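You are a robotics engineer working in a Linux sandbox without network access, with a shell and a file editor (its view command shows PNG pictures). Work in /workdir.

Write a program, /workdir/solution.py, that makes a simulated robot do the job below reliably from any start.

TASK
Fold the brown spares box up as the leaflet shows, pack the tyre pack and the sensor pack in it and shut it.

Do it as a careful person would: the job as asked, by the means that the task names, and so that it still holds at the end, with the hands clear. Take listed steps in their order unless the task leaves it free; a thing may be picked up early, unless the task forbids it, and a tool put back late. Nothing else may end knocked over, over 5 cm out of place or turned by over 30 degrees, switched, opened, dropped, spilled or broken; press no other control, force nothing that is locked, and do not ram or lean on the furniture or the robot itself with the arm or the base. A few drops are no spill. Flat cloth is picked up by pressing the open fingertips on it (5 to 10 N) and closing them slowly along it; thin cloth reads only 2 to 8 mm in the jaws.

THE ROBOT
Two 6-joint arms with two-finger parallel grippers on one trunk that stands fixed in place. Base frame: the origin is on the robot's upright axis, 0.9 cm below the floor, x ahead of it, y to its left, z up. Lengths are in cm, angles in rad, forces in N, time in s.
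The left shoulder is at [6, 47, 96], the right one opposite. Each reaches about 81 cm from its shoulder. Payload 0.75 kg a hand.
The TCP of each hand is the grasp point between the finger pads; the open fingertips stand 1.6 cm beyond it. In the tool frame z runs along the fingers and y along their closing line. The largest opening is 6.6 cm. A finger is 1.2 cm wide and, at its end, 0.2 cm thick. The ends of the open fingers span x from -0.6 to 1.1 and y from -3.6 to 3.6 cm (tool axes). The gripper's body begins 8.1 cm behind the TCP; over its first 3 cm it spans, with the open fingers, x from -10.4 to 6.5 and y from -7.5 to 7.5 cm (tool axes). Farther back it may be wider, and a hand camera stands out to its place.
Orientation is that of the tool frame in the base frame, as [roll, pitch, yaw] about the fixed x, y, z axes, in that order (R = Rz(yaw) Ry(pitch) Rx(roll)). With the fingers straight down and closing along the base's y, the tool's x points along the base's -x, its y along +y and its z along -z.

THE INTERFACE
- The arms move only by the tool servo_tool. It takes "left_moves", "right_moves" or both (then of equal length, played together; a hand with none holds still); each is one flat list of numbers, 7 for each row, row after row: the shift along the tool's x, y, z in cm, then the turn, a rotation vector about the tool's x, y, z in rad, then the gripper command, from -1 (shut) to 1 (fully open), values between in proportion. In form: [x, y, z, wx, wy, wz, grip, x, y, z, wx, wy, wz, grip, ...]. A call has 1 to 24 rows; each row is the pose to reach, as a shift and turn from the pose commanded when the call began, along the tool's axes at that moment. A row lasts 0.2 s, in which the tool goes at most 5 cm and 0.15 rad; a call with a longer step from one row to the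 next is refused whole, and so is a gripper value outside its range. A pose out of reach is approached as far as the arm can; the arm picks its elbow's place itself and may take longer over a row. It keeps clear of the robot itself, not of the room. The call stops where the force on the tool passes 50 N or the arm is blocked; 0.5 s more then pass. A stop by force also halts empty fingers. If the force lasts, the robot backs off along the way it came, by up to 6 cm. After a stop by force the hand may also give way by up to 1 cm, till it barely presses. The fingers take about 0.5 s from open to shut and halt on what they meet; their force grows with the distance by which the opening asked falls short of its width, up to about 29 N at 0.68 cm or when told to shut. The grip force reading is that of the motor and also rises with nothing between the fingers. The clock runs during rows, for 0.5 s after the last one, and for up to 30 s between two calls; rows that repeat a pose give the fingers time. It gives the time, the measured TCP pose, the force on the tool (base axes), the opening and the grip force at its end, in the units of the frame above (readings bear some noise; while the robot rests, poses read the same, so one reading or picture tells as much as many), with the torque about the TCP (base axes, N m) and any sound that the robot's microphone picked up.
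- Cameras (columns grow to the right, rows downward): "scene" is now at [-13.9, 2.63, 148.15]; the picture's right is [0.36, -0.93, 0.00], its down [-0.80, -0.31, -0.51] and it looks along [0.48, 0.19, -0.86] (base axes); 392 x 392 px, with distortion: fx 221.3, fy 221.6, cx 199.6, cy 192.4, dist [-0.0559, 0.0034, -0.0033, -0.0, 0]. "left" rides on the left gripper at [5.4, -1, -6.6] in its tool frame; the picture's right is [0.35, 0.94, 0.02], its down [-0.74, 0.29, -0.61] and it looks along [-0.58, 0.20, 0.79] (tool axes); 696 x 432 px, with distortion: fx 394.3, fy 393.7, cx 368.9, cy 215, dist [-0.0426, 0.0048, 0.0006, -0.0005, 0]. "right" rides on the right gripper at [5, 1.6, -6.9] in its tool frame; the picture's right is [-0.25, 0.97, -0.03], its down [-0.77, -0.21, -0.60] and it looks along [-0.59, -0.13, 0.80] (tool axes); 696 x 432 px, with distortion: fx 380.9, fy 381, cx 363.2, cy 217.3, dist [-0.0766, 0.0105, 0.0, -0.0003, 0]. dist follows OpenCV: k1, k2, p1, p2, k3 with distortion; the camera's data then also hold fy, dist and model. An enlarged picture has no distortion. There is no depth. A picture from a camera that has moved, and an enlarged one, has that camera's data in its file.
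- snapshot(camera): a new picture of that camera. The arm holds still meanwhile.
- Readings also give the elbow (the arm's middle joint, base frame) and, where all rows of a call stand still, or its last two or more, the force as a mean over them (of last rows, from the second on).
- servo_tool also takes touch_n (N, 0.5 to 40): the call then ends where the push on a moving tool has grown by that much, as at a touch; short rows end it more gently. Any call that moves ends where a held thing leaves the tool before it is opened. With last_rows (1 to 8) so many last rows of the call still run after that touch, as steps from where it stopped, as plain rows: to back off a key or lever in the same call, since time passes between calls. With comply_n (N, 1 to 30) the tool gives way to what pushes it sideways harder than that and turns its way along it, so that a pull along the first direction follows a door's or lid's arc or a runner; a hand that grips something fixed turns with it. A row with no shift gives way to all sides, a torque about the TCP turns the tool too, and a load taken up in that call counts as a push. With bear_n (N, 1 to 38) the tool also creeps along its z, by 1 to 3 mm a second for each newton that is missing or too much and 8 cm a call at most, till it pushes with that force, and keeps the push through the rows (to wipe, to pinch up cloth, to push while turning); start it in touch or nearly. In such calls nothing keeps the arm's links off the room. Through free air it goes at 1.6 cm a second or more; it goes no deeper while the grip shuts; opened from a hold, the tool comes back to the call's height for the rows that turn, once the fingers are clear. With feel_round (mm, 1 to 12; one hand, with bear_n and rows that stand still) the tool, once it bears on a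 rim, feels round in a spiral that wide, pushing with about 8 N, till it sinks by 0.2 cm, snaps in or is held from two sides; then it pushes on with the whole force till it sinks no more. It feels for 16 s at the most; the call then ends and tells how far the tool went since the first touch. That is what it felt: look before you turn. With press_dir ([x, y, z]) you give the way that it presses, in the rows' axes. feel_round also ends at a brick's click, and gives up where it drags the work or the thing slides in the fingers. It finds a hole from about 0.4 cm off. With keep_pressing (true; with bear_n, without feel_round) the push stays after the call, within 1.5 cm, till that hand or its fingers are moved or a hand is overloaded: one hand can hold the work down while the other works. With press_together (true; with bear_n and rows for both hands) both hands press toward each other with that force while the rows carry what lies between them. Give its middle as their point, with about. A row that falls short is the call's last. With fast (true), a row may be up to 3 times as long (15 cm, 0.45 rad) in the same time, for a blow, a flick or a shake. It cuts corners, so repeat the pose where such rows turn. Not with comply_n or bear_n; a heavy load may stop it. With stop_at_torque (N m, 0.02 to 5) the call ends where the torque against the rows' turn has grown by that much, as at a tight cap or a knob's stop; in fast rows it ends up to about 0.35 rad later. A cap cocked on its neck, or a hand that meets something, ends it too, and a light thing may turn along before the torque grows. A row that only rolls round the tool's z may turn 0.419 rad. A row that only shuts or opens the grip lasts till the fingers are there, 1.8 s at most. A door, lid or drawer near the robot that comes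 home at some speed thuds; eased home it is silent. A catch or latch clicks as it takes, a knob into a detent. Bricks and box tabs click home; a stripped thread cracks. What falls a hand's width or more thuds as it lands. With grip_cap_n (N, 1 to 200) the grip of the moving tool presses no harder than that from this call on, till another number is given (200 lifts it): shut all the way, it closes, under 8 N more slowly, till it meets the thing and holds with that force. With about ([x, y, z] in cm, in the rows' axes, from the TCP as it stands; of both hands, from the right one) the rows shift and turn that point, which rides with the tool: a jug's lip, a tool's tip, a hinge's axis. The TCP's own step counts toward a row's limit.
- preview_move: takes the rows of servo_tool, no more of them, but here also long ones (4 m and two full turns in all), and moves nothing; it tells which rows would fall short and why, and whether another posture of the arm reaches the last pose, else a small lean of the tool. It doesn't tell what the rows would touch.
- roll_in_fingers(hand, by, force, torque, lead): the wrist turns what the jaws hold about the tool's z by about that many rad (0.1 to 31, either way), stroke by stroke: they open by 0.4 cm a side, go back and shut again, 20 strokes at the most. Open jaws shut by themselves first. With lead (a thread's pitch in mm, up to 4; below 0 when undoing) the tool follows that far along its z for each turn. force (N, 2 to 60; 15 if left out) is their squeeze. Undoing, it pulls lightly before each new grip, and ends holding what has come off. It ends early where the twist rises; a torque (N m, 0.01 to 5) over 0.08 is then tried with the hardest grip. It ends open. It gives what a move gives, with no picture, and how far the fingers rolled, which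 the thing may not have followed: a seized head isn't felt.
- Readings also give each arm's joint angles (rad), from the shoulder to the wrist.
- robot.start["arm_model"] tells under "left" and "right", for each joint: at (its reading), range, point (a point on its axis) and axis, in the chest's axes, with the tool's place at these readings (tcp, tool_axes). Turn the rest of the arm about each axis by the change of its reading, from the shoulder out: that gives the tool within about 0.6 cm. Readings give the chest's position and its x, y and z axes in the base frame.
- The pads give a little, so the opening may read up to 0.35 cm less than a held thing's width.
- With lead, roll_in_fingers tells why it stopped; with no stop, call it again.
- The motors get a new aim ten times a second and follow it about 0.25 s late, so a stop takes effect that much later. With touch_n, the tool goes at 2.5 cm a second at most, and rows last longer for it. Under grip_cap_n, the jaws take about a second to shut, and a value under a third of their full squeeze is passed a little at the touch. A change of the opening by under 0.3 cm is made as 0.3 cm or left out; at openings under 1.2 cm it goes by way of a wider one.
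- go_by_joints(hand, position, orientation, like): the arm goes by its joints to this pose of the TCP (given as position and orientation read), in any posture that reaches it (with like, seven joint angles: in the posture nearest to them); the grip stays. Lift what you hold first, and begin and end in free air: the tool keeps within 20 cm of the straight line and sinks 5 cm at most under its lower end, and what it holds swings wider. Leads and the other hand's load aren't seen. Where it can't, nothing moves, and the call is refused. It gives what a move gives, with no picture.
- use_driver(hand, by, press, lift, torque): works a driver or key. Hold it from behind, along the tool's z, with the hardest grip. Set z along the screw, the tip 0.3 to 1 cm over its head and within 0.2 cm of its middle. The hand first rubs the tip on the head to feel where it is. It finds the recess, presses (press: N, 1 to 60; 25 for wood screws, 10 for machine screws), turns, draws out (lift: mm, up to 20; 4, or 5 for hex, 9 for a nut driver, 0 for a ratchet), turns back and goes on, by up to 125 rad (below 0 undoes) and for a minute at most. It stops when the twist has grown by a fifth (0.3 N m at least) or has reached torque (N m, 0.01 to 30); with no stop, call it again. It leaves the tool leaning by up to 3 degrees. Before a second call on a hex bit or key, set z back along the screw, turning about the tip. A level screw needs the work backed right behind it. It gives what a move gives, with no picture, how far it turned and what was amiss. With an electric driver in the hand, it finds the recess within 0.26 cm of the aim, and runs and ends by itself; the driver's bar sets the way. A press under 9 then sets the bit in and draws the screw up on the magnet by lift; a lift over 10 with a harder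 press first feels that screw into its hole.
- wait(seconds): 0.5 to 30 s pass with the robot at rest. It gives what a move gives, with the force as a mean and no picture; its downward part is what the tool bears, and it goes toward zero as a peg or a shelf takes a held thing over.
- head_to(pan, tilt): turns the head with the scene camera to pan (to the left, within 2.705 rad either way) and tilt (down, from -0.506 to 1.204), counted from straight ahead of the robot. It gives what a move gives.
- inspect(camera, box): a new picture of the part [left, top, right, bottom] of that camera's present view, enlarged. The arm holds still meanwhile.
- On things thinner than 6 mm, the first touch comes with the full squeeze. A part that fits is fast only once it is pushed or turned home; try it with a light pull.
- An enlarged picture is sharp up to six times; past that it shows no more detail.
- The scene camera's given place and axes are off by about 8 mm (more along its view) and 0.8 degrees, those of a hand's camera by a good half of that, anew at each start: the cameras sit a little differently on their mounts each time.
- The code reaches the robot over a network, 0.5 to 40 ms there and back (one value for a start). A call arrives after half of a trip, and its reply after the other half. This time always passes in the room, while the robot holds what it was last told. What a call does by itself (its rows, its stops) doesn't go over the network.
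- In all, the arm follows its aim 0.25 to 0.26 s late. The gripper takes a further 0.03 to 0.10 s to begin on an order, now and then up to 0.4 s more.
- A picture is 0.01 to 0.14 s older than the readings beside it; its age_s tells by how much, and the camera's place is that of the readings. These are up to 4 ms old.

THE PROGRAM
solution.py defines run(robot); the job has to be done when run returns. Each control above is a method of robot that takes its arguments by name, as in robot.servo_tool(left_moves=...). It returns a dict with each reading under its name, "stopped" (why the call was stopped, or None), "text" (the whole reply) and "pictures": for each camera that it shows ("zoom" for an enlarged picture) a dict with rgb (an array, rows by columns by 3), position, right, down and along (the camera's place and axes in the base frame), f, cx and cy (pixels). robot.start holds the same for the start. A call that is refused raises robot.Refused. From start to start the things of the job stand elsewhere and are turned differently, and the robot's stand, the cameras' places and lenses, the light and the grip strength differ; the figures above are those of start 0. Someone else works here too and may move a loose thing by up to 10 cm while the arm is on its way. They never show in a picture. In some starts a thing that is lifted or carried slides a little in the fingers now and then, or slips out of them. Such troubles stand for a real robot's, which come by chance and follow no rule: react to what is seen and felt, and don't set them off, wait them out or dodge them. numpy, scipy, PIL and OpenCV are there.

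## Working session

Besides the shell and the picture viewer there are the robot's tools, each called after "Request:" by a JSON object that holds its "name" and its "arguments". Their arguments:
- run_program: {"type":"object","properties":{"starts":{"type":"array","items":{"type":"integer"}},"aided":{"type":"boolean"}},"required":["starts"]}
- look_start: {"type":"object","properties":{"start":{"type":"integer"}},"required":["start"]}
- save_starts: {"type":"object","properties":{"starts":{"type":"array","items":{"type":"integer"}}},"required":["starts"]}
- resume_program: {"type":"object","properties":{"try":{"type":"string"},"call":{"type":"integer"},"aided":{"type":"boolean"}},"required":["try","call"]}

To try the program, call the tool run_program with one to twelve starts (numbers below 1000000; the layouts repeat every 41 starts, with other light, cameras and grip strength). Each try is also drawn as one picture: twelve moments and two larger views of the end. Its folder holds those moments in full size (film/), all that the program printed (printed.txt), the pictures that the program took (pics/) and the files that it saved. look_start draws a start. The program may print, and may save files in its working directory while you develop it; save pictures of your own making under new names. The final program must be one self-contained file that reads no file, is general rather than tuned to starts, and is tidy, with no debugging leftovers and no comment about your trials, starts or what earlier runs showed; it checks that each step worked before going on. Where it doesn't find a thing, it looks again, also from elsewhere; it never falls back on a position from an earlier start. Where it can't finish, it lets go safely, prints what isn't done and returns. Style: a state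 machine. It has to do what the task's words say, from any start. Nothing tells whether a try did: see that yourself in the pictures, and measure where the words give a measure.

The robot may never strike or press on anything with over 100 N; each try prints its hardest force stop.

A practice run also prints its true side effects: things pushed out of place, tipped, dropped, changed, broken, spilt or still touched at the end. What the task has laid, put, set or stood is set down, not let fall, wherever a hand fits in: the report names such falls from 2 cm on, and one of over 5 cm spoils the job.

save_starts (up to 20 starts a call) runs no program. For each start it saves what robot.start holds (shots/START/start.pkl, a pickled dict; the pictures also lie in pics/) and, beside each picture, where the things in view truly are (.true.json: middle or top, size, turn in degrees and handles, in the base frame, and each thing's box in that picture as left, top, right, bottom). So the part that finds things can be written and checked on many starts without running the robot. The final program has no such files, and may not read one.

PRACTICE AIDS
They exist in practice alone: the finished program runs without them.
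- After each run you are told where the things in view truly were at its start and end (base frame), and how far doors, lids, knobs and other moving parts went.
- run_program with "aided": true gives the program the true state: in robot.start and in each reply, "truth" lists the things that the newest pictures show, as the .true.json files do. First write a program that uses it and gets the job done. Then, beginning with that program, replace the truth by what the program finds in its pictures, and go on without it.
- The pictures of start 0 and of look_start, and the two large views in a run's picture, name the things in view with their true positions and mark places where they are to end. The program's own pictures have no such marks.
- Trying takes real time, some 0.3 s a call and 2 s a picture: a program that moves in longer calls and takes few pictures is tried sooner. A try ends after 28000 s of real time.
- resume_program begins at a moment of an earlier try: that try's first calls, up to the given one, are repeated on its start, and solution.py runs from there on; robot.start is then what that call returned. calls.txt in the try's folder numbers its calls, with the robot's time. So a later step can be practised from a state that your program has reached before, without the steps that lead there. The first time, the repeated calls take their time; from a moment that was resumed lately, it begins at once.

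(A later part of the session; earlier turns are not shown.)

```bash
cd /workdir && cat src/h_scripts*
```

```text
# ---------------------------------------------------------------- the hand work, in the box frame

HOVER = 10.0
UNMOVED = Check('check_box_unmoved')


def finger(point, R, opening, toward, push=(0, 0, 0)):
    """The key pose that has the finger on the `toward` side of the jaws at this point."""
    return Key(vec(*point) - np.sign(R[:, 1] @ toward) * R[:, 1] * opening / 2, R, opening, vec(*push))


def frontward(angle):
    return vec(0, -cosd(angle), sind(angle))


def backward(angle):
    return vec(0, cosd(angle), sind(angle))


def come_down(hand, key):
    """To a key pose from above, the last bit slowly; its push begins once the hand is there."""
    return [Fly(hand, key.raised_to(HOVER)),
            move(hand, key.raised_to(key.p[2] + 1.3), stride=2, still_rows=0),
            move(hand, key.opened(key.opening), key, stride=0.6)]


def go_up(hand, key):
    return [move(hand, key.opened(key.opening), key.raised_to(HOVER), stride=2)]


def hold_key(hand, across, along, tilt, force, heading=80, opening=0.0, bank=0):
    """Fingertips that press the card onto the table."""
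    R = attitude(-heading * SIDE[hand], tilt, bank)
    return Key(vec(across, along, CARD + tip_drop(R)), R, opening, -force * EZ)


def braced(hand, keys, hold, **manner):
    """A move whose level push the other hand meets, so that the card under it doesn't slide."""
    keys = list(keys)
    return Move({hand: keys, OTHER[hand]: [hold.pushing(*-0.6 * key.push[:2], hold.push[2])
                                           for key in keys]}, **manner)


def sprung_back(angle):
    """About where a fresh crease comes to rest after it was folded this far."""
    return 0.58 * (angle - 15)


def lid_scripts(angles, repeats=0, top=70, dwell=4, first_lift=28, force=6.5):
    """Raises the lid by the flap's edge, where the long lever lets a finger's friction suffice.

    With the lid raised, the jaws can get round every other panel. A slip tends to leave the flap
    a little raised, so a repeat slants the finger to scoop it up.
    """
    edge = LID_LENGTH * backward(angles['lid']) + FLAP_WIDTH * backward(angles['lid'] + angles['flap'])
    length, flat = norm(edge), bearing(edge[1:]) < 4.5
    now = sprung_back(first_lift) if flat else bearing(edge[1:])

    def at(point, lean, push=(0, 0, 0), opening=FULL_OPENING):
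        return finger(vec(0, LID_HINGE, 0) + point, attitude(0, 0, -lean), opening, EY, push)

    def beyond(gap, height, lean, push=(0, 0, 0)):
        return at((0, length + gap, height), lean, push)

    def under_edge(angle, lean):
        below = min(1.4, length * sind(angle) - 0.3)
        return at(length * backward(angle) - below * vec(0, sind(lean) / cosd(lean), 1), lean, (0, -1.5, 0.5),
                  np.interp(angle, (15, 40), (FULL_OPENING, 2.5)))

    def off_the_table(hold, lean, rolling):
        seating = [beyond(0, 0, lean, (0, -part * force, -down))
                   for part, down in ((0.4, 3), (0.8, 3), (0.6, 8), (1.2, 7), (1.2, 7))]
        arc = [at((length - 0.015 * angle) * backward(angle) + 0.05 * EZ, lean - rolling * angle,
                  -force * backward(angle)) for angle in np.linspace(0, first_lift, 15)]
        return [move('left', beyond(0.6, 1, lean), stride=2, still_rows=0),
                move('left', beyond(0.5, 0.05, lean), beyond(0.5, 0.05, lean, (0, 0, -10)), stride=0.3),
                braced('left', seating, hold, on_surface=True, still_rows=0),
                braced('left', [*arc, beyond(1, 10, lean - 9)], hold, stride=1, still_rows=0)]

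    for tilt, scoop in itertools.product((30, 40), (36, 28, 20) if repeats % 3 else (0,)):
        hold, lean, steep = hold_key('right', 0, 11.3, tilt, 20, 90), max(scoop, 9), max(scoop, 20)
        yield [*come_down('right', hold),
               Fly('left', beyond(0.6, HOVER, lean) if flat else beyond(1.5, HOVER + 3, steep)), UNMOVED,
               *(off_the_table(hold, lean, 0 if scoop else 0.8) if flat else ()),
               move('left', beyond(1, 8, steep), beyond(1, max(length * sind(now) - 2, 0.4), steep),
                    *(under_edge(angle, steep) for angle in np.linspace(now - 2, top, 12)), dwell=dwell),
               move('left', *(under_edge(angle, steep) for angle in np.linspace(top, sprung_back(top), 4)),
                    beyond(2, HOVER, steep), beyond(2, HOVER + 7, 9), stride=2),
               *go_up('right', hold)]


def on_lid(wall, lid, reach, inside=0.0):
    """A point `reach` along the lid and `inside` off its middle, for the back wall's and lid's angles."""
    return (vec(0, HALF_BASE, CARD / 2) + WALL_HEIGHT * backward(wall)
            + reach * backward(wall + lid) + inside * backward(wall + lid + 90))


def jaws_on(hand, point, angle, opening=0.0, back=0.0, skew=0):
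    """Jaws round a panel that rises by the angle toward the hand's end of the blank, clear of the table."""
    p = point + back * vec(0, SIDE[hand] * cosd(angle), sind(angle))
    p[2] = max(p[2], 0.6 + 0.42 * opening)
    slope = max(angle, 47 + 1.7 * opening - 4.8 * p[2])
    return Key(p, attitude(0, skew, SIDE[hand] * (slope - 90)), opening)


def go_round(hand, point, angle, depth, skew=0):
    """Brings the open jaws over a raised panel's edge, to a point that lies `depth` within it."""
    outside = jaws_on(hand, point, angle, 4.5, depth + 2, skew)
    above = outside.raised_to(max(outside.p[2] + 2, HOVER))
    return [Fly(hand, above), move(hand, above, above, outside, jaws_on(hand, point, angle, 4.5, 0, skew))]


def on_lid_end(pitch, skew, opening=0.0, back=0.0):
    return jaws_on('left', on_lid(0, pitch, LID_LENGTH - 2), pitch, opening, back, skew)


def take_lid(lid, pitch, skew):
    return [*go_round('left', on_lid(0, lid, LID_LENGTH - 2), lid, FLAP_WIDTH + 2, skew),
            move('left', on_lid_end(pitch, skew, 1.3), on_lid_end(pitch, skew), still_rows=3)]


def leave_lid(pitch, skew):
    return [move('left', *[on_lid_end(pitch, skew, 4)] * 3, on_lid_end(pitch, skew, 4, FLAP_WIDTH + 5))]


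def tipping_script(hold, lid, pivot, axis, top, pitch=27, skew=0, force=0):
    """Breaks the crease of a panel that the right hand holds flat: the left turns the rest, by the lid."""
    def tipped(angle):
        return on_lid_end(pitch, skew).placed(Frame.hinged(pivot + CARD / 2 * EZ, axis, angle))

    eased = sprung_back(top) + 8
    return [*come_down('right', hold), UNMOVED, *take_lid(lid, pitch, skew),
            move('left', *(tipped(part * top).pushing(0, 0, -part * force) for part in np.linspace(0, 1, 12)),
                 dwell=4),
            move('left', *map(tipped, np.linspace(top, eased, 4))), *go_up('right', hold),
            move('left', *map(tipped, np.linspace(eased, 0, 6)), still_rows=0), *leave_lid(pitch, skew)]


def side_lift_scripts(side, angles):
    s = ACROSS[side]
    for skew, heading, tilt in itertools.product((0, 18 * s), (90, 75, 105), (30, 42)):
        hold = hold_key('right', 11.4 * s, -4, tilt, 18, heading, bank=10 * s)
        yield tipping_script(hold, angles['lid'], HALF_BASE * s * EX, s * EY, 63, skew=skew, force=5)


def front_lift_scripts(angles):
    for pitch in (27, 20):
        yield tipping_script(hold_key('right', 0, -11.7, 35, 18, 90), angles['lid'], -HALF_BASE * EY, EX,
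                             45, pitch)


def press_lid(hand, hold, lid):
    """The steps that press the raised lid flat, and those that let it up again."""
    arc = [replace(hold.opened(hold.opening), p=Frame.hinged(LID_HINGE * EY, EX, angle)(hold.p))
           for angle in np.linspace(lid + 20, 0, 5)]
    return ([Fly(hand, arc[0].raised_to(HOVER)), UNMOVED, move(hand, *arc, hold)],
            [move(hand, *arc[::-1], arc[0].raised_to(HOVER))])


def crease_moves(hand, hold, s, hinge, along, twist, tilt, width, now, top, dwell):
    """Folds a raised panel over a crease that runs along v, with the pad of the outer finger."""
    h = SIDE[hand]
    R = attitude(-h * (90 - s * twist), tilt, -s * h * (5 + twist / 4))

    def at(out, up, inward=0.0, lift=0.0):
        return finger((s * (hinge + out), along, up + tip_drop(R)), R, FULL_OPENING, s * EX,
                      (-s * inward, 0, lift))

    def on_face(angle, push):
        out, up = vec(cosd(angle), sind(angle)) * (width if angle < 90 else width - 1.35)
        up = max(0.25 + up - 0.15 * cosd(angle) - 1.35 * (angle < 90), 0.15)
        return at(out + 0.15 * sind(angle), up, push * sind(max(angle, 90)), push * cosd(max(angle, 60)))

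    def beside(angle):
        return at(width * cosd(angle) + 2.2, max(width * sind(angle) - 1.35, 0.4))

    rest = sprung_back(top)
    return [Fly(hand, beside(now).raised_to(HOVER + 3)),
            move(hand, beside(now).raised_to(HOVER), beside(now)),
            braced(hand, (on_face(angle, np.interp(angle, (20, 40, 125, 135), (6, 3.5, 3.5, 6.5)))
                          for angle in (now, *np.linspace(now, top, 20))), hold, dwell=dwell),
            move(hand, *(on_face(angle, 2) for angle in np.linspace(top, rest, 5)),
                 beside(rest), beside(rest).raised_to(HOVER))]


def side_scripts(side, angles, top=152, dwell=12):
    s = ACROSS[side]
    for twist, tilt, hand in itertools.product((0, 12, 24), (33, 42), ('right', 'left')):
        hold = hold_key(OTHER[hand], -4 * s, -1.5 * SIDE[hand], 32, 21, 90)
        yield [*come_down(OTHER[hand], hold), UNMOVED,
               *crease_moves(hand, hold, s, HALF_BASE, 2.5 * SIDE[hand], twist, tilt, SIDE_HEIGHT,
                             angles[f'{side} side'], top, dwell),
               *go_up(OTHER[hand], hold)]


def wing_lift_scripts(side, angles, top=65):
    """For a wing that has stayed flat: the left jaws take it by its faces and turn it up."""
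    s, lid = ACROSS[side], angles['lid']

    def on_wing(pitch):
        return on_lid(0, pitch, LID_LENGTH - 4) + s * (HALF_LID + 2.4) * EX

    def turned(pitch, angle, opening=0.0, back=0.0):
        return jaws_on('left', on_wing(pitch), pitch, opening, back).placed(
            Frame.hinged(on_lid(0, pitch, 0) + s * HALF_LID * EX, -s * backward(pitch), angle))

    for pitch in (36, 44, 30):
        yield held_by_front([
            *go_round('left', on_wing(lid), lid, 3),
            move('left', turned(pitch, 0, 4.5), turned(pitch, 0, 1.3), turned(pitch, 0), still_rows=3),
            move('left', *(turned(pitch, angle) for angle in np.linspace(0, top, 12)), dwell=4),
            move('left', *[turned(pitch, top / 2, 3)] * 3, turned(pitch, top / 2, 3, 12))])


def wing_scripts(side, angles, top=158, dwell=8):
    s = ACROSS[side]
    for twist, (tilt, hold_tilt) in itertools.product((0, 12, 24), ((32, 31), (24, 40))):
        hold = hold_key('right', -4 * s, 17, hold_tilt, 22)
        down, up = press_lid('right', hold, angles['lid'])
        yield [*down, *crease_moves('left', hold, s, HALF_LID, 22, twist, tilt, WING_WIDTH,
                                    angles[f'{side} wing'], top, dwell), *up]


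def led_by_flap(angles, way, dwell, way_back, pull=7):
    """The left jaws clamp the flap by its faces and lead it through angles of back wall, lid and flap.

    They pull along the lid, so that the back wall rises rather than the lid's softer crease folds.
    """
    def on_flap(wall, lid, flap):
        return on_lid(wall, lid, LID_LENGTH) + 1.2 * backward(wall + lid + flap), wall + lid + flap

    def clamping(station, opening=0.0, back=0.0):
        return jaws_on('left', *on_flap(*station), opening, back)

    def leading(*stations):
        return [clamping(station).pushing(*pull * backward(station[:2].sum()))
                for a, b in zip(stations, stations[1:]) for station in np.linspace(a, b, 7)[1:]]

    now, rest = [angles[name] for name in ('back wall', 'lid', 'flap')], way_back[-1]
    return [*go_round('left', *on_flap(*now), FLAP_WIDTH - 1),
            move('left', clamping(now, 2.5), clamping(now, 1.3), clamping(now), still_rows=3),
            move('left', *leading(now, *way), dwell=dwell),
            move('left', *leading(way[-1], *way_back), clamping(rest), clamping(rest),
                 *[clamping(rest, 3.5)] * 3, clamping(rest, 3.5, 6))]


def back_lift_scripts(angles, dwell=12):
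    hold, flap = hold_key('right', 0, 1, 0, 20, 0, bank=15), angles['flap']
    for top in (72, 65):
        yield [*come_down('right', hold), UNMOVED,
               *led_by_flap(angles, [(top, 22, flap)], dwell, [(sprung_back(top), 26, flap)]),
               *go_up('right', hold)]


def flap_scripts(angles, top=114, dwell=0.5):
    rest = sprung_back(top)
    yield held_by_front(led_by_flap(angles, [(18, 8, angles['flap'] + 40), (18, 8, top)], dwell,
                                    [(20, 12, rest + 20), (22, 20, rest)]))


def ear_scripts(side, end, angles, top=150, dwell=8):
    """A finger swings an ear in, round the standing side's end.

    It leans so that its tip always leads: a push higher up would tip the side and jam the ear.
    """
    s, e, side_angle = ACROSS[side], ALONG[end], angles[f'{side} side']
    hand = 'left' if end == 'back' else 'right'
    inward = vec(-s * sind(side_angle), 0, cosd(side_angle))
    hinge = vec(s * (HALF_BASE + cosd(side_angle)), e * EAR_HINGE, 0.2 + sind(side_angle))
    start = min(angles[f'{side} {end} ear'], 75) - 12
    for twist, (tilt, hold_tilt, hold_along) in itertools.product((0, 12, 24), ((35, 34, 2.7), (41, 41, 1))):
        def at(angle, gap, opening, force=0.0):
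            behind = sind(angle) * e * EY - cosd(angle) * inward
            lead = np.interp(angle, (50, 100, 125, 150), (8 + twist / 4, 0, -12, -27))
            return finger(hinge + 5 * (cosd(angle) * e * EY + sind(angle) * inward) + gap * behind,
                          attitude(-e * (90 - s * twist), tilt, -s * e * lead), opening, s * EX,
                          -force * behind)

        hold, first = hold_key(OTHER[hand], 0, -hold_along * e, hold_tilt, 15), at(start, 0.8, 5)
        moves = [Fly(hand, first.raised_to(HOVER)), UNMOVED,
                 move(hand, first.raised_to(8), first.raised_to(7), first, still_rows=0),
                 move(hand, *(at(angle, 0.4, np.interp(angle, (60, 90, 105, 125), (5, 2.5, 2.5, 0)), 1.2)
                              for angle in np.linspace(start, top, 16)), dwell=dwell),
                 move(hand, *(at(angle, 0.8, 0) for angle in np.linspace(top - 10, 60, 6)),
                      at(60, 1, 0).raised_to(HOVER))]
        if end == 'back' and angles['front wall'] > 60:
            yield held_by_front(moves)
        else:
            yield [*come_down(OTHER[hand], hold), *moves, *go_up(OTHER[hand], hold)]


def on_front(wall, top_crease, inner_crease, reach, gap=0.0):
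    """A point on the inner wall, `gap` off its outer face, for these angles of the front's creases."""
    inner = wall + top_crease + inner_crease
    return (vec(0, -HALF_BASE, CARD / 2) + WALL_HEIGHT * frontward(wall)
            + WALL_TOP * frontward(wall + top_crease) + reach * frontward(inner)
            + gap * frontward(inner - 90))


def on_front_wall(wall, reach, gap=0.0):
< truncated lines 301-327 >
..., opening=0.0, short=0.25):
        return Key(on_top(wall, fold, short)[0], attitude(0, 0, 90 - wall - fold), opening)

    def bending(clamp, *stations):
        return [clamp(wall, fold).pushing(*np.interp(fold - wall, (20, 80), (0, -9)) * frontward(wall + 30))
                for a, b in zip(stations, stations[1:]) for wall, fold in np.linspace(a, b, 7)[1:]]

    now, rest = angles['wall top'] + angles['inner wall'], (32, 66)
    seating = [second(0, 90, opening).pushing(0, 0, -2) for opening in (0, 1.3, 1.3, 1.3, 1.3, 0)]
    for tilt in (25, 35):
        hold = hold_key('left', 0, 11.5, tilt, 20, 90, 5)
        yield [*come_down('left', hold), UNMOVED,
               *go_round('right', *on_top(angles['front wall'], now), INNER_WALL + 1),
               move('right', *(first(42, now, opening) for opening in (3, 1.3, 0)), still_rows=3),
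               braced('right', bending(first, (42, now), (45, 40), (2, 88)), hold),
               braced('right', seating, hold, still_rows=4),
               braced('right', bending(second, (0, 90), (10, top)), hold, dwell=4),
               braced('right', bending(second, (10, top), (wall_top, 60), rest), hold),
               move('right', *[second(*rest, 3)] * 3, second(*rest, 3, 9)),
               *go_up('left', hold)]


def roll_scripts(angles, worn=False):
    """Stands the front wall up with one finger and rolls the inner wall over with the other.

    A fresh crease needs all the leverage; a worn one would let so low a fingertip under the wall's edge.
    """
    def wedge(point, lean, push=(0, 0, 0)):
        return front_finger(point, push, lean, 0)

    def raising(angle, lean, opening, reach):
        return front_finger(on_front_wall(angle, reach, 0.25), 4 * frontward(angle + 90), lean, opening)

    def rolling(angle, along, push, reach=2.8):
        top_crease = min(0.9 * angle, 88)
        return spanning((0, along, 2.7), on_front(87, top_crease, angle - top_crease, reach, 0.2),
                        (0, *push))

    def closing(front, back, push=(0, 0, 0)):
        return spanning(vec(0, *front) + rise * EZ, vec(0, *back) + rise * EZ, (1 - rise) * vec(*push))

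    rise = 0.9 * worn
    keys = [rolling(75, -9.1, (3, -0.5)), rolling(103, -9.1, (2, -2)), rolling(50, -9.05, (4, 0)),
            rolling(75, -9.1, (3, -0.5)), rolling(90, -9.1, (3, -1.5)),
            rolling(105, -9.1, (2, -2), 3), rolling(120, -9.2, (1.5, -2.5), 3.2),
            closing((-9.2, 2.5 - 0.7 * rise), (-5.2 - 0.3 * rise, 2.7 - 0.7 * rise), (0, 1, -3)),
            closing((-9.3, 1.6), (-5.9 - 0.5 * rise, 1.3 + 0.3 * rise), (0, 1, -4)),
            closing((-9.2, 1.4), (-6.8 - 0.2 * rise, 1.2), (0, 0, -2)),
            closing((-9.1, 1.3), (-7.6, 1.2)), wedge((0, -8.3, 1.2 + rise), -3)]
    moves = [
        Fly('right', wedge((0, -20, HOVER), 42)), UNMOVED,
        move('right', wedge((0, -19, 8), 42), wedge((0, -17, 2), 42)),
        move('right', wedge((0, -16, 0.9), 42), wedge((0, -13.8, 0.8), 42, (0, 1, 1))),
        move('right', *(wedge(on_front_wall(angle, 5.05 - 0.03 * angle), 39.5 + 0.22 * angle,
                              3 * frontward(angle + 90)) for angle in range(16, 67, 10))),
        move('right', *(raising(66, 54, opening, 3) for opening in range(1, 6))),
        move('right', raising(76, 54, 5, 2.8), raising(85, 52, 5, 2.6)),
        *(move('right', key) for key in keys)]
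    for tilt in (40, 44):
        hold = hold_key('left', 0, 2.3, tilt, 22)
        yield [*come_down('left', hold), *moves, *locking(1.3 + rise), *go_up('left', hold)]


def astride_front(height, opening, tilt=0):
    return Key(vec(0, -8.3, height), attitude(0, tilt), opening)


def locking(height):
    """Pinches the rolled wall and lets go while pushing down, which seats the tabs in their slots.

    The push at letting go is too light to throw the fingertips onto the base.
    """
    steps = [Check('note_wall_worn')]
    for grip, height in ((FULL_GRIP, height), (14, max(height, 1.8)), (FULL_GRIP, height)):
        pinch, loose = astride_front(height, 0), astride_front(height + 0.2, 1.8)
        hard, light = pinch.pushing(0, 0, -20), pinch.pushing(0, 0, -12.5 * (height - 0.4))
        step = partial(move, 'right', grip=grip, unless_clicked=True)
        steps += [step(pinch, still_rows=5),
                  step(*[hard] * 4, light, light, replace(light, opening=1.3), still_rows=3), step(loose)]
    return [*steps, move('right', loose, astride_front(2.8, 3), astride_front(7, 3),
                         front_finger((0, -15, HOVER), opening=3), stride=2)]


def lock_scripts(angles, repeats=1):
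    """For tabs that haven't clicked: presses on the rolled wall's top, and by turns pinches it at a tab."""
    if repeats % 2 == 0:
        for heading in (90, -90, 50):
            on_top = Key(vec(0, -8.05, WALL_HEIGHT + CARD), attitude(heading, 0), 0, -24 * EZ)
            fly, *down = come_down('right', on_top)
            yield [fly, UNMOVED, *down, move('right', on_top, still_rows=3), *go_up('right', on_top)]
    else:
        for slot in SLOTS:
            yield placed([Fly('right', astride_front(HOVER, 5)), UNMOVED,
                          move('right', astride_front(HOVER, 5), astride_front(1.5, 5)),
                          move('right', *(astride_front(0.6, opening) for opening in range(5, -1, -1)),
                               stride=0.4, still_rows=3, dwell=5),
                          move('right', *[astride_front(0.6, 2.2)] * 2, astride_front(1.3, 2.2)),
                          *locking(1.3)], Frame(slot[0] * EX, BASE.R))


def take_front(height, tilt=0):
    return [Fly('right', astride_front(HOVER, 3.5, tilt)), UNMOVED,
            move('right', astride_front(HOVER, 3.5, tilt), astride_front(height, 3.5, tilt)),
            move('right', astride_front(height, 0, tilt), still_rows=3), Check('check_wall_held')]


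def leave_front(key):
    return [move('right', key, *[key.opened(3)] * 3, key.opened(3).raised_to(HOVER), stride=2)]


def held_by_front(moves):
    hold = astride_front(2, 0)
    return [*take_front(2), move('right', hold.pushing(0, 3, -10)), *moves, *leave_front(hold)]


def from_behind(point, tilt, opening=0.0):
    return Key(vec(*point), attitude(-90, tilt), opening)


def back_wall_scripts(angles, dwell=25):
    """Reaches under the lid, slides down it and stands the back wall upright, to crease it."""
    way_in = [from_behind((0, 36, 20), 45), from_behind((0, 33, 11), 70), from_behind((0, 24, 8.3), 85)]
    yield held_by_front([
        Fly('left', way_in[0]), move('left', *way_in, stride=2, swing=7),
        move('left', from_behind((0, 18, 8), 85), from_behind((0, 12.5, 4.4), 68),
             from_behind((0, 8.7, 4.4), 65), dwell=dwell),
        move('left', from_behind((0, 12.5, 4.6), 68), *way_in[::-1], stride=2, swing=7)])


def shut_scripts(angles):
    """One hand brings the lid over; the other, astride the flap's crease, tucks the flap in."""
    def pushing_lid(wall, lid, reach, tilt):
        return from_behind(on_lid(wall, lid, reach, -0.35), tilt)

    def on_top(lid):
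        return on_lid(90, lid, 12.8, -0.15)

    def tucking(lid, flap, push=(0, 0, 0), above=0.0):
        on_flap = (on_lid(90, lid, LID_LENGTH) + 2.7 * backward(90 + lid + flap)
                   + 0.15 * backward(lid + flap))
        return spanning(on_flap + above * EZ, on_top(lid) + above * EZ, push)

    def from_front(along, height, tilt, opening, heading=90):
        return Key(vec(0, along, height), attitude(heading, tilt), opening)

    back_stop = from_behind((0, 9, 4.3), 65, 6)
    home = spanning((0, -10.2, 5.7), on_top(89.5), (0, 0, -3))
    yield [
        Fly('right', from_front(-14, HOVER, 45, 0)), Fly('left', from_behind((0, 30, 18), 45)), UNMOVED,
        move('right', from_front(-11, 4.3, 65, 6), from_front(-9, 4.3, 65, 6), stride=2.5, swing=7),
        move('left', from_behind((0, 26, 10), 70), from_behind((0, 17, 8.3), 76), stride=2, swing=7),
        move('left', pushing_lid(50, 25, 4.5, 76), pushing_lid(70, 35, 4, 74), pushing_lid(90, 48, 4, 68),
             pushing_lid(90, 56, 4, 64), pushing_lid(90, 62, 6, 62), stride=1),
        move('right', from_front(-13, 5, 60, 5.6), from_front(-14, 16, 25, 5.6, 60),
             tucking(60, 55, above=3.5), stride=2.5, swing=7),
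        move('right', tucking(60, 55), tucking(65, 55), tucking(69, 55, (0, 0, -1))),
        move('left', from_behind((0, 4, 11), 65), from_behind((0, 12, 10), 65, 5),
             from_behind((0, 11, 4.3), 65, 6), back_stop),
        Move({'right': [tucking(69, 70, (0, 1, -1)), tucking(69, 85, (0, 1, -1)),
                        tucking(69, 104, (0, 2.5, -1))], 'left': [back_stop.pushing(0, -2, 0)]}),
        *(move('right', tucking(lid, 103, (0, 2.5, -1))) for lid in (73, 76, 78.5)),
        move('right', spanning((0, -9.3, 6.6), on_top(79.5), (0, 0, -2)),
             spanning((0, -10, 6.3), on_top(85), (0, 0, -3)), home, dwell=5),
        move('left', from_behind((0, 13, 5), 65, 6), from_behind((0, 16, HOVER), 55, 6)),
        *go_up('right', home)]


# ---------------------------------------------------------------- moving things, in the base frame

PACK_GRIP = 6
PACK_SEATS = {'tyre pack': Frame.level(-2.5, 0, CARD, 90), 'sensor pack': Frame.level(3.3, 0, CARD, 90)}
OVER_CARD, OVER_WALLS = 0.7, 6.8
TOWS = list(itertools.product(('right', 'left'), SLOTS))
TRAILING_LENGTH = 40.0
TOWING_MISS = 15.0
STRUT_LIMIT = 0.014


def reach_to(hand, points):
    return norm((points - shoulder(hand))[..., :2])


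def way_between(start, end, count):
    change = start.change_to(end)
    return [start.nudged(part * change) for part in np.linspace(0, 1, count)]


def dragging_script(hand, press, places):
    keys = [press.placed(place) for place in places]
    travel = keys[-1].p - keys[0].p
    push = press.push + 0.6 * norm(press.push) * travel / max(norm(travel), 2)
    return [*placed(come_down(hand, press), places[0]), UNMOVED,
            *(move(hand, key.pushing(*push), stride=0.5, swing=2, on_surface=True) for key in keys),
            *placed(go_up(hand, press), places[-1])]


def base_slide_scripts(box, goal, force=10):
    """The open fingertips of one hand press on the base and take the blank along."""
    along = 0 if any(box.angles[f'{side} back ear'] > 20 for side in ACROSS) else 6
    for hand, heading, tilt in itertools.product(('right', 'left'), (80, 100, 55), (15, 30, 42)):
        yield dragging_script(hand, hold_key(hand, 0, along, tilt, force, heading, FULL_OPENING),
                              way_between(box.place, goal, 6))


def towing_miss(start, goal, tow):
    """By how many degrees a blank that trails after a hand in a slot would miss the goal's turn.

    The way must not lead steeply away from the shoulder: the arm would act as a strut and jam on the table.
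    """
    hand, slot = tow
    ends, travel = np.array([start(slot), goal(slot)]), goal(slot) - start(slot)
    reaches = reach_to(hand, ends)
    strutting = (ends - shoulder(hand)) @ travel > STRUT_LIMIT * norm(travel) * reaches ** 2
    slant = np.radians(bearing(travel) - bearing(start(slot) - start(BLANK_MIDDLE)))
    if strutting.any() or reaches.max() > 69 or ends[:, 0].min() < 25 or abs(slant) > 1.2:
        return 180
    swing = slant - 2 * np.arctan(np.tan(slant / 2) * np.exp(-norm(travel) / TRAILING_LENGTH))
    return abs(start.yaw + np.degrees(swing) - goal.yaw)


def towing_scripts(box, goal, force=4.5):
    """A fingertip's corner catches in a slot and tows the blank, however slippery the finger is."""
    miss = partial(towing_miss, box.place, goal)
    for hand, slot in sorted((tow for tow in TOWS if miss(tow) < TOWING_MISS), key=miss)[:1]:
        travel = box.place.local(goal(slot)) - slot
        run_up = Frame(-0.7 * travel / max(abs(travel[1]), norm(travel) / 2, 0.1), BASE.R)
        places = way_between(box.place @ run_up, goal @ run_up.inverse(), 6)
        for heading, tilt in ((25, 24), (50, 24), (50, 34), (75, 24), (75, 34), (60, 43)):
            R = attitude(-SIDE[hand] * heading, tilt, -6)
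            hook = finger(slot - 0.45 * R[:, 0], R, FULL_OPENING, -EZ, -force * EZ)
            yield dragging_script(hand, hook, places)


def lid_slide_scripts(box, goal):
    """The left jaws take the raised lid by its faces and lead the blank."""
    for pitch, skew in itertools.product((32, 24), (0, 18, -18)):
        hold = on_lid_end(pitch, skew)
        yield [UNMOVED, *placed(take_lid(box.angles['lid'], pitch, skew), box.place),
               move('left', *map(hold.placed, way_between(box.place, goal, 6)), stride=0.8, swing=1.5),
               *placed(leave_lid(pitch, skew), goal)]


def tray_slide_scripts(box, goal):
    for tilt in (0, 15, -15):
        hold = astride_front(3, 0, tilt)
        yield [*placed(take_front(3, tilt), box.place),
               move('right', *map(hold.placed, way_between(box.place, goal, 6)), stride=1, swing=2),
               *placed(leave_front(hold), goal)]


def pack_push_scripts(pack, spot):
    """Two fingertips push a pack along the table."""
    way = Frame(pack.place.p, turn(EZ, bearing(spot - pack.place.p)))
    start, end = way.local(pack.corners())[:, 0].min() - 1.8, way.local(spot)[0] - 3.5
    for aside, hand, tilt, heading in itertools.product(
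            (0, 30, -30, 55, -55), ('right', 'left'), (10, 28, 45), (0, 180)):
        first, last = (Key(vec(reach, 0, 1), attitude(heading + aside, tilt), 3.2) for reach in (start, end))
        yield placed([*come_down(hand, first), move(hand, last, stride=1),
                      *go_up(hand, replace(last, p=last.p - EX))], way)


def carrying_scripts(pack, seat, lift):
    """Takes a pack across its width, carries it this high and sets it down on a seat."""
    holds = [(tilt, 0) for tilt in (22, 10, 0, 32)]
    if lift < OVER_WALLS:
        holds += [(40, 0), (-45, 0), (45, pack.size[0] / 2 - 2)]
    for laid, (tilt, short), taken in itertools.product((0, 180), holds, (0, 180)):
        def over(place, heading, height, opening=0.0):
            return Key(vec(-short * cosd(heading), 0, 0.55 + height), attitude(heading, tilt),
                       opening).placed(place)

        start, end = partial(over, pack.place, taken), partial(over, seat, laid)
        loose, holding = pack.size[1] + 1.1, dict(grip=PACK_GRIP, carrying=True)
        yield [Fly('right', start(HOVER)), move('right', start(4, FULL_OPENING), stride=2),
               Check('check_pack_unmoved'), move('right', start(0, FULL_OPENING), stride=1),
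               move('right', start(0), still_rows=7, grip=PACK_GRIP), Check('check_pack_held'),
               move('right', start(min(lift, 1.5)), stride=1, **holding),
               move('right', *(start(lift).toward(end(lift), part) for part in np.linspace(0, 1, 5)),
                    stride=3, swing=8, **holding),
               move('right', end(0), **holding),
               move('right', *[end(0, loose)] * 3, end(HOVER, loose), stride=2)]
```

```bash
cd /workdir && sed -n 298,330p src/h_scripts.py; cat src/f_rig.py
```

```text
def on_front_wall(wall, reach, gap=0.0):
    return vec(0, -HALF_BASE, CARD / 2) + reach * frontward(wall) + gap * frontward(wall - 90)


def front_finger(point, push=(0, 0, 0), lean=8, opening=FULL_OPENING):
    """Jaws that close along v, with the finger nearer the front at this point."""
    return finger(point, attitude(0, 0, lean), opening, -EY, push)


def spanning(front, back, push=(0, 0, 0)):
    """Jaws that close along v, with a fingertip at each of two points."""
    span = vec(*back) - front
    return front_finger(front, push, bearing(span[1:]), norm(span))


def front_scripts(angles, wall_top=68, top=106):
    """Clamps the inner wall and the narrow wall top in the jaws, and breaks the two creases below them.

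    The first hold stays well short of the wall top's crease. Bent square and pressed on the table,
    the front wall then stops the fingertips just at it, for the second hold.
    """
    def on_top(wall, fold, short=0.45):
        return on_front_wall(wall, WALL_HEIGHT) + short * frontward(wall + fold), wall + fold

    def first(wall, fold, opening=0.0):
        return jaws_on('right', *on_top(wall, fold), opening)

    def second(wall, fold, opening=0.0, short=0.25):
        return Key(on_top(wall, fold, short)[0], attitude(0, 0, 90 - wall - fold), opening)

    def bending(clamp, *stations):
# ---------------------------------------------------------------- moving and looking

FULL_OPENING = 6.6
FULL_GRIP = 200
ROWS_PER_CALL = 24


@dataclass(frozen=True)
class Fly:
    """A hand goes through free air to a key pose."""
    hand: str
    key: Key

    @property
    def paths(self):
        return {self.hand: [self.key]}


@dataclass(frozen=True)
class Move:
    """Hands follow key poses together, in rows of at most `stride` cm and `swing` degrees.

    A move `on_surface` stays at the height where the fingertips bear now, which keeps their push true.
    """
    paths: dict
    stride: float = 1.5
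    swing: float = 5.2
    still_rows: int = 1
    dwell: float = 0.0
    grip: float = FULL_GRIP
    on_surface: bool = False
    carrying: bool = False
    unless_clicked: bool = False


@dataclass(frozen=True)
class Check:
    """The job makes sure of something, by its method of this name, before the script goes on."""
    name: str
    paths: dict = field(default_factory=dict)


def move(hand, *keys, **manner):
    return Move({hand: keys}, **manner)


def keys_of(script, hand):
    return [key for step in script for key in step.paths.get(hand, ())]


def placed(script, frame):
    """A script whose key poses are given in a frame, taken to that frame's parent."""
    return [Fly(step.hand, step.key.placed(frame)) if isinstance(step, Fly) else
            replace(step, paths={hand: [key.placed(frame) for key in path]
                                 for hand, path in step.paths.items()}) for step in script]


def parked(hand):
    return Key(vec(31, 50 * SIDE[hand], 98), attitude(0, 0))


class Rig:
    """The robot, with its arms and its cameras corrected as far as they are calibrated."""

    def __init__(self, robot):
        self.robot = robot
        self.arms = {hand: Arm(hand) for hand in SIDE}
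        self.room = self.overview = self.readings = None
        self.scene_error = BASE
        self.card_colours = {}
        self.clicks = 0
        self.note(robot.start)

    def note(self, reply):
        if 'left_position' in reply:
            self.readings = reply
            for hand, arm in self.arms.items():
                arm.read_joints = np.delete(reply[f'{hand}_joint angles'], 2)
        self.clicks += sum(line.count('click') for line in re.findall('heard:.*', reply['text']))

    def call(self, control, **arguments):
        try:
            reply = getattr(self.robot, control)(**arguments)
        except self.robot.Refused as refusal:
            raise Trouble(f'{control} was refused: {refusal}') from None
        self.note(reply)
        return reply

    def tips(self, hand):
        """Where the fingertips are now."""
        tool = self.arms[hand].tool()
        return Key(tool(FINGERTIP), tool.R, max(self.readings[f'{hand}_width'], 0))

    def flight_margin(self, hand, stations):
        """By how much a way in joint angles keeps clear, or at least as clear as its ends."""
        way = np.concatenate([np.linspace(a, b, 9) for a, b in zip(stations, stations[1:])])
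        hull = np.array([links(hand, joints)[0](FINGERTIP + np.r_[HAND_HULL, [[0, 0, 0]]])
                         for joints in way + self.arms[hand].zero_errors])
        margins = (self.room.off_leaflet(hull).min(1) - 4,
                   hull[..., 2].min(1) - self.room.height - 10)
        return min(margin.min() - min(0, margin[0], margin[-1]) + 0.5 for margin in margins)

    def route(self, hand, goal):
        start = self.arms[hand].read_joints
        if self.room is None or self.flight_margin(hand, [start, goal]) > 0:
            return []
        bends = itertools.product((0, 0.15, -0.15), (0, -0.15, -0.3, -0.5), (0, 0.25, 0.5))
        for bend in sorted(bends, key=norm):
            station = np.clip((start + goal) / 2 + (*bend, 0, 0, 0), JOINT_LOW, JOINT_HIGH)
            if self.flight_margin(hand, [start, station, goal]) > 0:
                return [station]
        raise Trouble(f'the {hand} hand has no clear way')

    def hop(self, hand, joints, tool=None, splits=2):
        """Goes straight in joint angles; a way that is refused as a whole is tried in halves."""
        tool = tool or links(hand, joints)[0]
        try:
            reply = self.call('go_by_joints', hand=hand, position=tool.p.tolist(),
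                              orientation=Rotation.from_matrix(tool.R).as_euler('xyz').tolist(),
                              like=np.insert(joints, 2, 0).tolist())
        except Trouble:
            if not splits:
                raise
            self.hop(hand, (self.arms[hand].read_joints + joints) / 2, None, splits - 1)
            return self.hop(hand, joints, tool, splits - 1)
        if reply['stopped']:
            raise Trouble(reply['stopped'])

    def fly(self, hand, key, keys_to_come=()):
        arm = self.arms[hand]
        arm.choose_wrist([key, *keys_to_come])
        goal, arm.key = arm.joints_for(key), None
        for station in self.route(hand, goal):
            self.hop(hand, station)
        arm.aimed_joints = arm.read_joints
        tool = arm.command_for(key)
        self.hop(hand, goal, tool)
        arm.commanded, arm.key = tool, key.opened(self.tips(hand).opening)

    def take_over(self, hand):
        """Goes on from where the hand is, after a stop has dropped its last command."""
        arm = self.arms[hand]
        arm.commanded = links(hand, arm.read_joints)[0]
        if arm.key is None:
            arm.key, arm.aimed_joints = self.tips(hand), arm.read_joints

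    def start_afresh(self, hand):
        """Forgets where the hand was meant to be, and gives where it is."""
        self.arms[hand].key = None
        self.take_over(hand)
        return self.arms[hand].key

    def rows_for(self, step):
        """For each row, each moving hand's tool pose to ask for and its opening."""
        rows = []
        for index in range(max(map(len, step.paths.values()))):
            legs = {hand: (self.arms[hand].key, path[min(index, len(path) - 1)])
                    for hand, path in step.paths.items()}
            count = max(1, *(int(np.ceil(max(
                norm(b.p - a.p) / step.stride, np.degrees(norm(rotvec(a.R.T @ b.R))) / step.swing,
                norm(b.push - a.push) / 6) - 1e-6)) for a, b in legs.values()))
            for part in np.arange(1, count + 1) / count:
                rows.append({})
                for hand, (a, b) in legs.items():
                    key, arm = a.toward(b, part), self.arms[hand]
                    push_change = (b.push - a.push) / count * (norm(b.p - a.p) < 0.01)
                    rows[-1][hand], arm.key = (arm.command_for(key, push_change), key.opening), b
        return rows + rows[-1:] * step.still_rows

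    def eased(self, rows):
        """The rows, with more put in wherever one lies too far from the one before."""
        last, result = {hand: self.arms[hand].commanded for hand in rows[0]}, []
        for row in rows:
            changes = {hand: last[hand].change_to(tool) for hand, (tool, _) in row.items()}
            count = 1 + int(max(max(norm(c[:3]) / 4.5, norm(c[3:]) / 8.4) for c in changes.values()))
            result += [{hand: (last[hand].nudged(changes[hand] * part / count), row[hand][1])
                        for hand in row} for part in range(1, count + 1)]
            last = {hand: tool for hand, (tool, _) in row.items()}
        return result

    def resumed(self, rows):
        """The rows to go on with after a stop, which has also eased a hand that only holds."""
        busy = {hand: (arm.commanded, arm.key.opening) for hand, arm in self.arms.items()
                if hand in rows[0] or not self.is_parked(hand)}
        for hand in busy:
            self.take_over(hand)
        return self.eased([{**busy, **row} for row in rows])

    def follow(self, step):
        if step.on_surface:
            step = replace(step, paths={
                hand: [replace(key, p=vec(*key.p[:2], self.tips(hand).p[2])) for key in path]
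                for hand, path in step.paths.items()})
        rows = self.eased(self.rows_for(step))
        while rows:
            batch, moves = rows[:ROWS_PER_CALL], {}
            for hand in batch[0]:
                arm, numbers = self.arms[hand], []
                for tool, opening in (row[hand] for row in batch):
                    change = arm.commanded.change_to(tool)
                    numbers += [*change[:3], *np.radians(change[3:]),
                                np.clip(2 * opening / FULL_OPENING - 1, -1, 1)]
                moves[f'{hand}_moves'], arm.commanded = list(map(float, numbers)), batch[-1][hand][0]
            stopped = self.call('servo_tool', grip_cap_n=step.grip, **moves)['stopped']
            if stopped and (step.carrying or 'held thing' not in stopped):
                raise Trouble(stopped)
            if stopped:
                at_row = re.search(r'row (\d+)', stopped)
                rows = self.resumed(rows[(int(at_row[1]) if at_row else len(batch)) - 1:])
            else:
                rows = rows[ROWS_PER_CALL:]
        if step.dwell:
            self.call('wait', seconds=float(np.clip(step.dwell, 0.5, 30)))

    def play(self, script, checker=None):
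        for step in script:
            if isinstance(step, Check):
                getattr(checker, step.name)()
            elif isinstance(step, Fly):
                self.fly(step.hand, step.key, keys_of(script, step.hand))
            elif not (step.unless_clicked and self.clicks >= TABS):
                self.follow(step)

    def is_parked(self, hand):
        return norm(self.tips(hand).p - parked(hand).p) < 4

    def back_off(self, hand):
        """Eases the hand's push and its grip, and draws it out the way that its fingers point."""
        now = self.start_afresh(hand)
        gripping = now.opening > 0.15 and self.readings[f'{hand}_grasp_force'] > 2
        loose = now.opened(min(now.opening + 1.5 * gripping, FULL_OPENING))
        for back, up in ((14, 0), (8, 4), (0, 10), (3, 3)):
            out = replace(loose, p=loose.p - back * loose.R[:, 2] + up * EZ)
            if self.room.hand_margin(hand, *stacked([out])) > 0:
                return self.follow(move(hand, loose, loose, loose, out))

    def cover_arms(self, picture):
        for hand, arm in self.arms.items():
            tool, points, _ = links(hand, arm.read_joints + arm.zero_errors)
            scale = picture.focal[0] / norm(tool.p - picture.camera.p)
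            picture.cover(tool(FINGERTIP + np.r_[HAND_HULL, [[0, 3.6, 0], [0, -3.6, 0]]]), int(1.5 * scale))
            picture.cover(points[2:4], int(6 * scale))

    def park(self):
        for hand in SIDE:
            if not self.is_parked(hand):
                self.fly(hand, parked(hand))

    def look_around(self):
        self.overview = Picture(self.call('snapshot', camera='scene')['pictures']['scene'])
        self.overview.camera @= self.scene_error
        return self.overview

    def look_at(self, points, border):
        """An enlarged scene picture of the points, with a border in cm."""
        pixels = self.overview.project(np.concatenate(
            [points + border * way for way in (EX, -EX, EY, -EY)]))
        size = self.overview.rgb.shape[0]
        half = min(np.ptp(pixels, axis=0).max(), size) / 2
        middle = np.clip((pixels.min(0) + pixels.max(0)) / 2, half, size - half)
        part = [int(edge) for edge in (*(middle - half), *(middle + half))]
        picture = Picture(self.call('inspect', camera='scene', box=part)['pictures']['zoom'])
        picture.camera @= self.scene_error
        return picture

    def look_from(self, hand):
        """A picture from a hand's camera with the fingers covered, and the camera's given mount."""
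        picture = Picture(self.call('snapshot', camera=hand)['pictures'][hand])
        arm, half = self.arms[hand], self.tips(hand).opening / 2
        mount = links(hand, arm.read_joints)[0].inverse() @ picture.camera
        picture.camera = (arm.tool() @ mount).nudged(arm.camera_error)
        tip, middle, root = (list(itertools.product(width, (half, outside), [depth]))
                             for width, outside, depth in (((-0.6, 1.1), half + 0.3, 1.6),
                                                           ((-1.6, 2.0), half + 2.4, -3.4),
                                                           ((-2.0, 2.4), 0.6 * half + 4, -5)))
        for side, corners in itertools.product((1, -1), (tip + middle, middle + root)):
            picture.cover(arm.tool()(corners * vec(1, side, 1)), 18)
        return picture, mount
```

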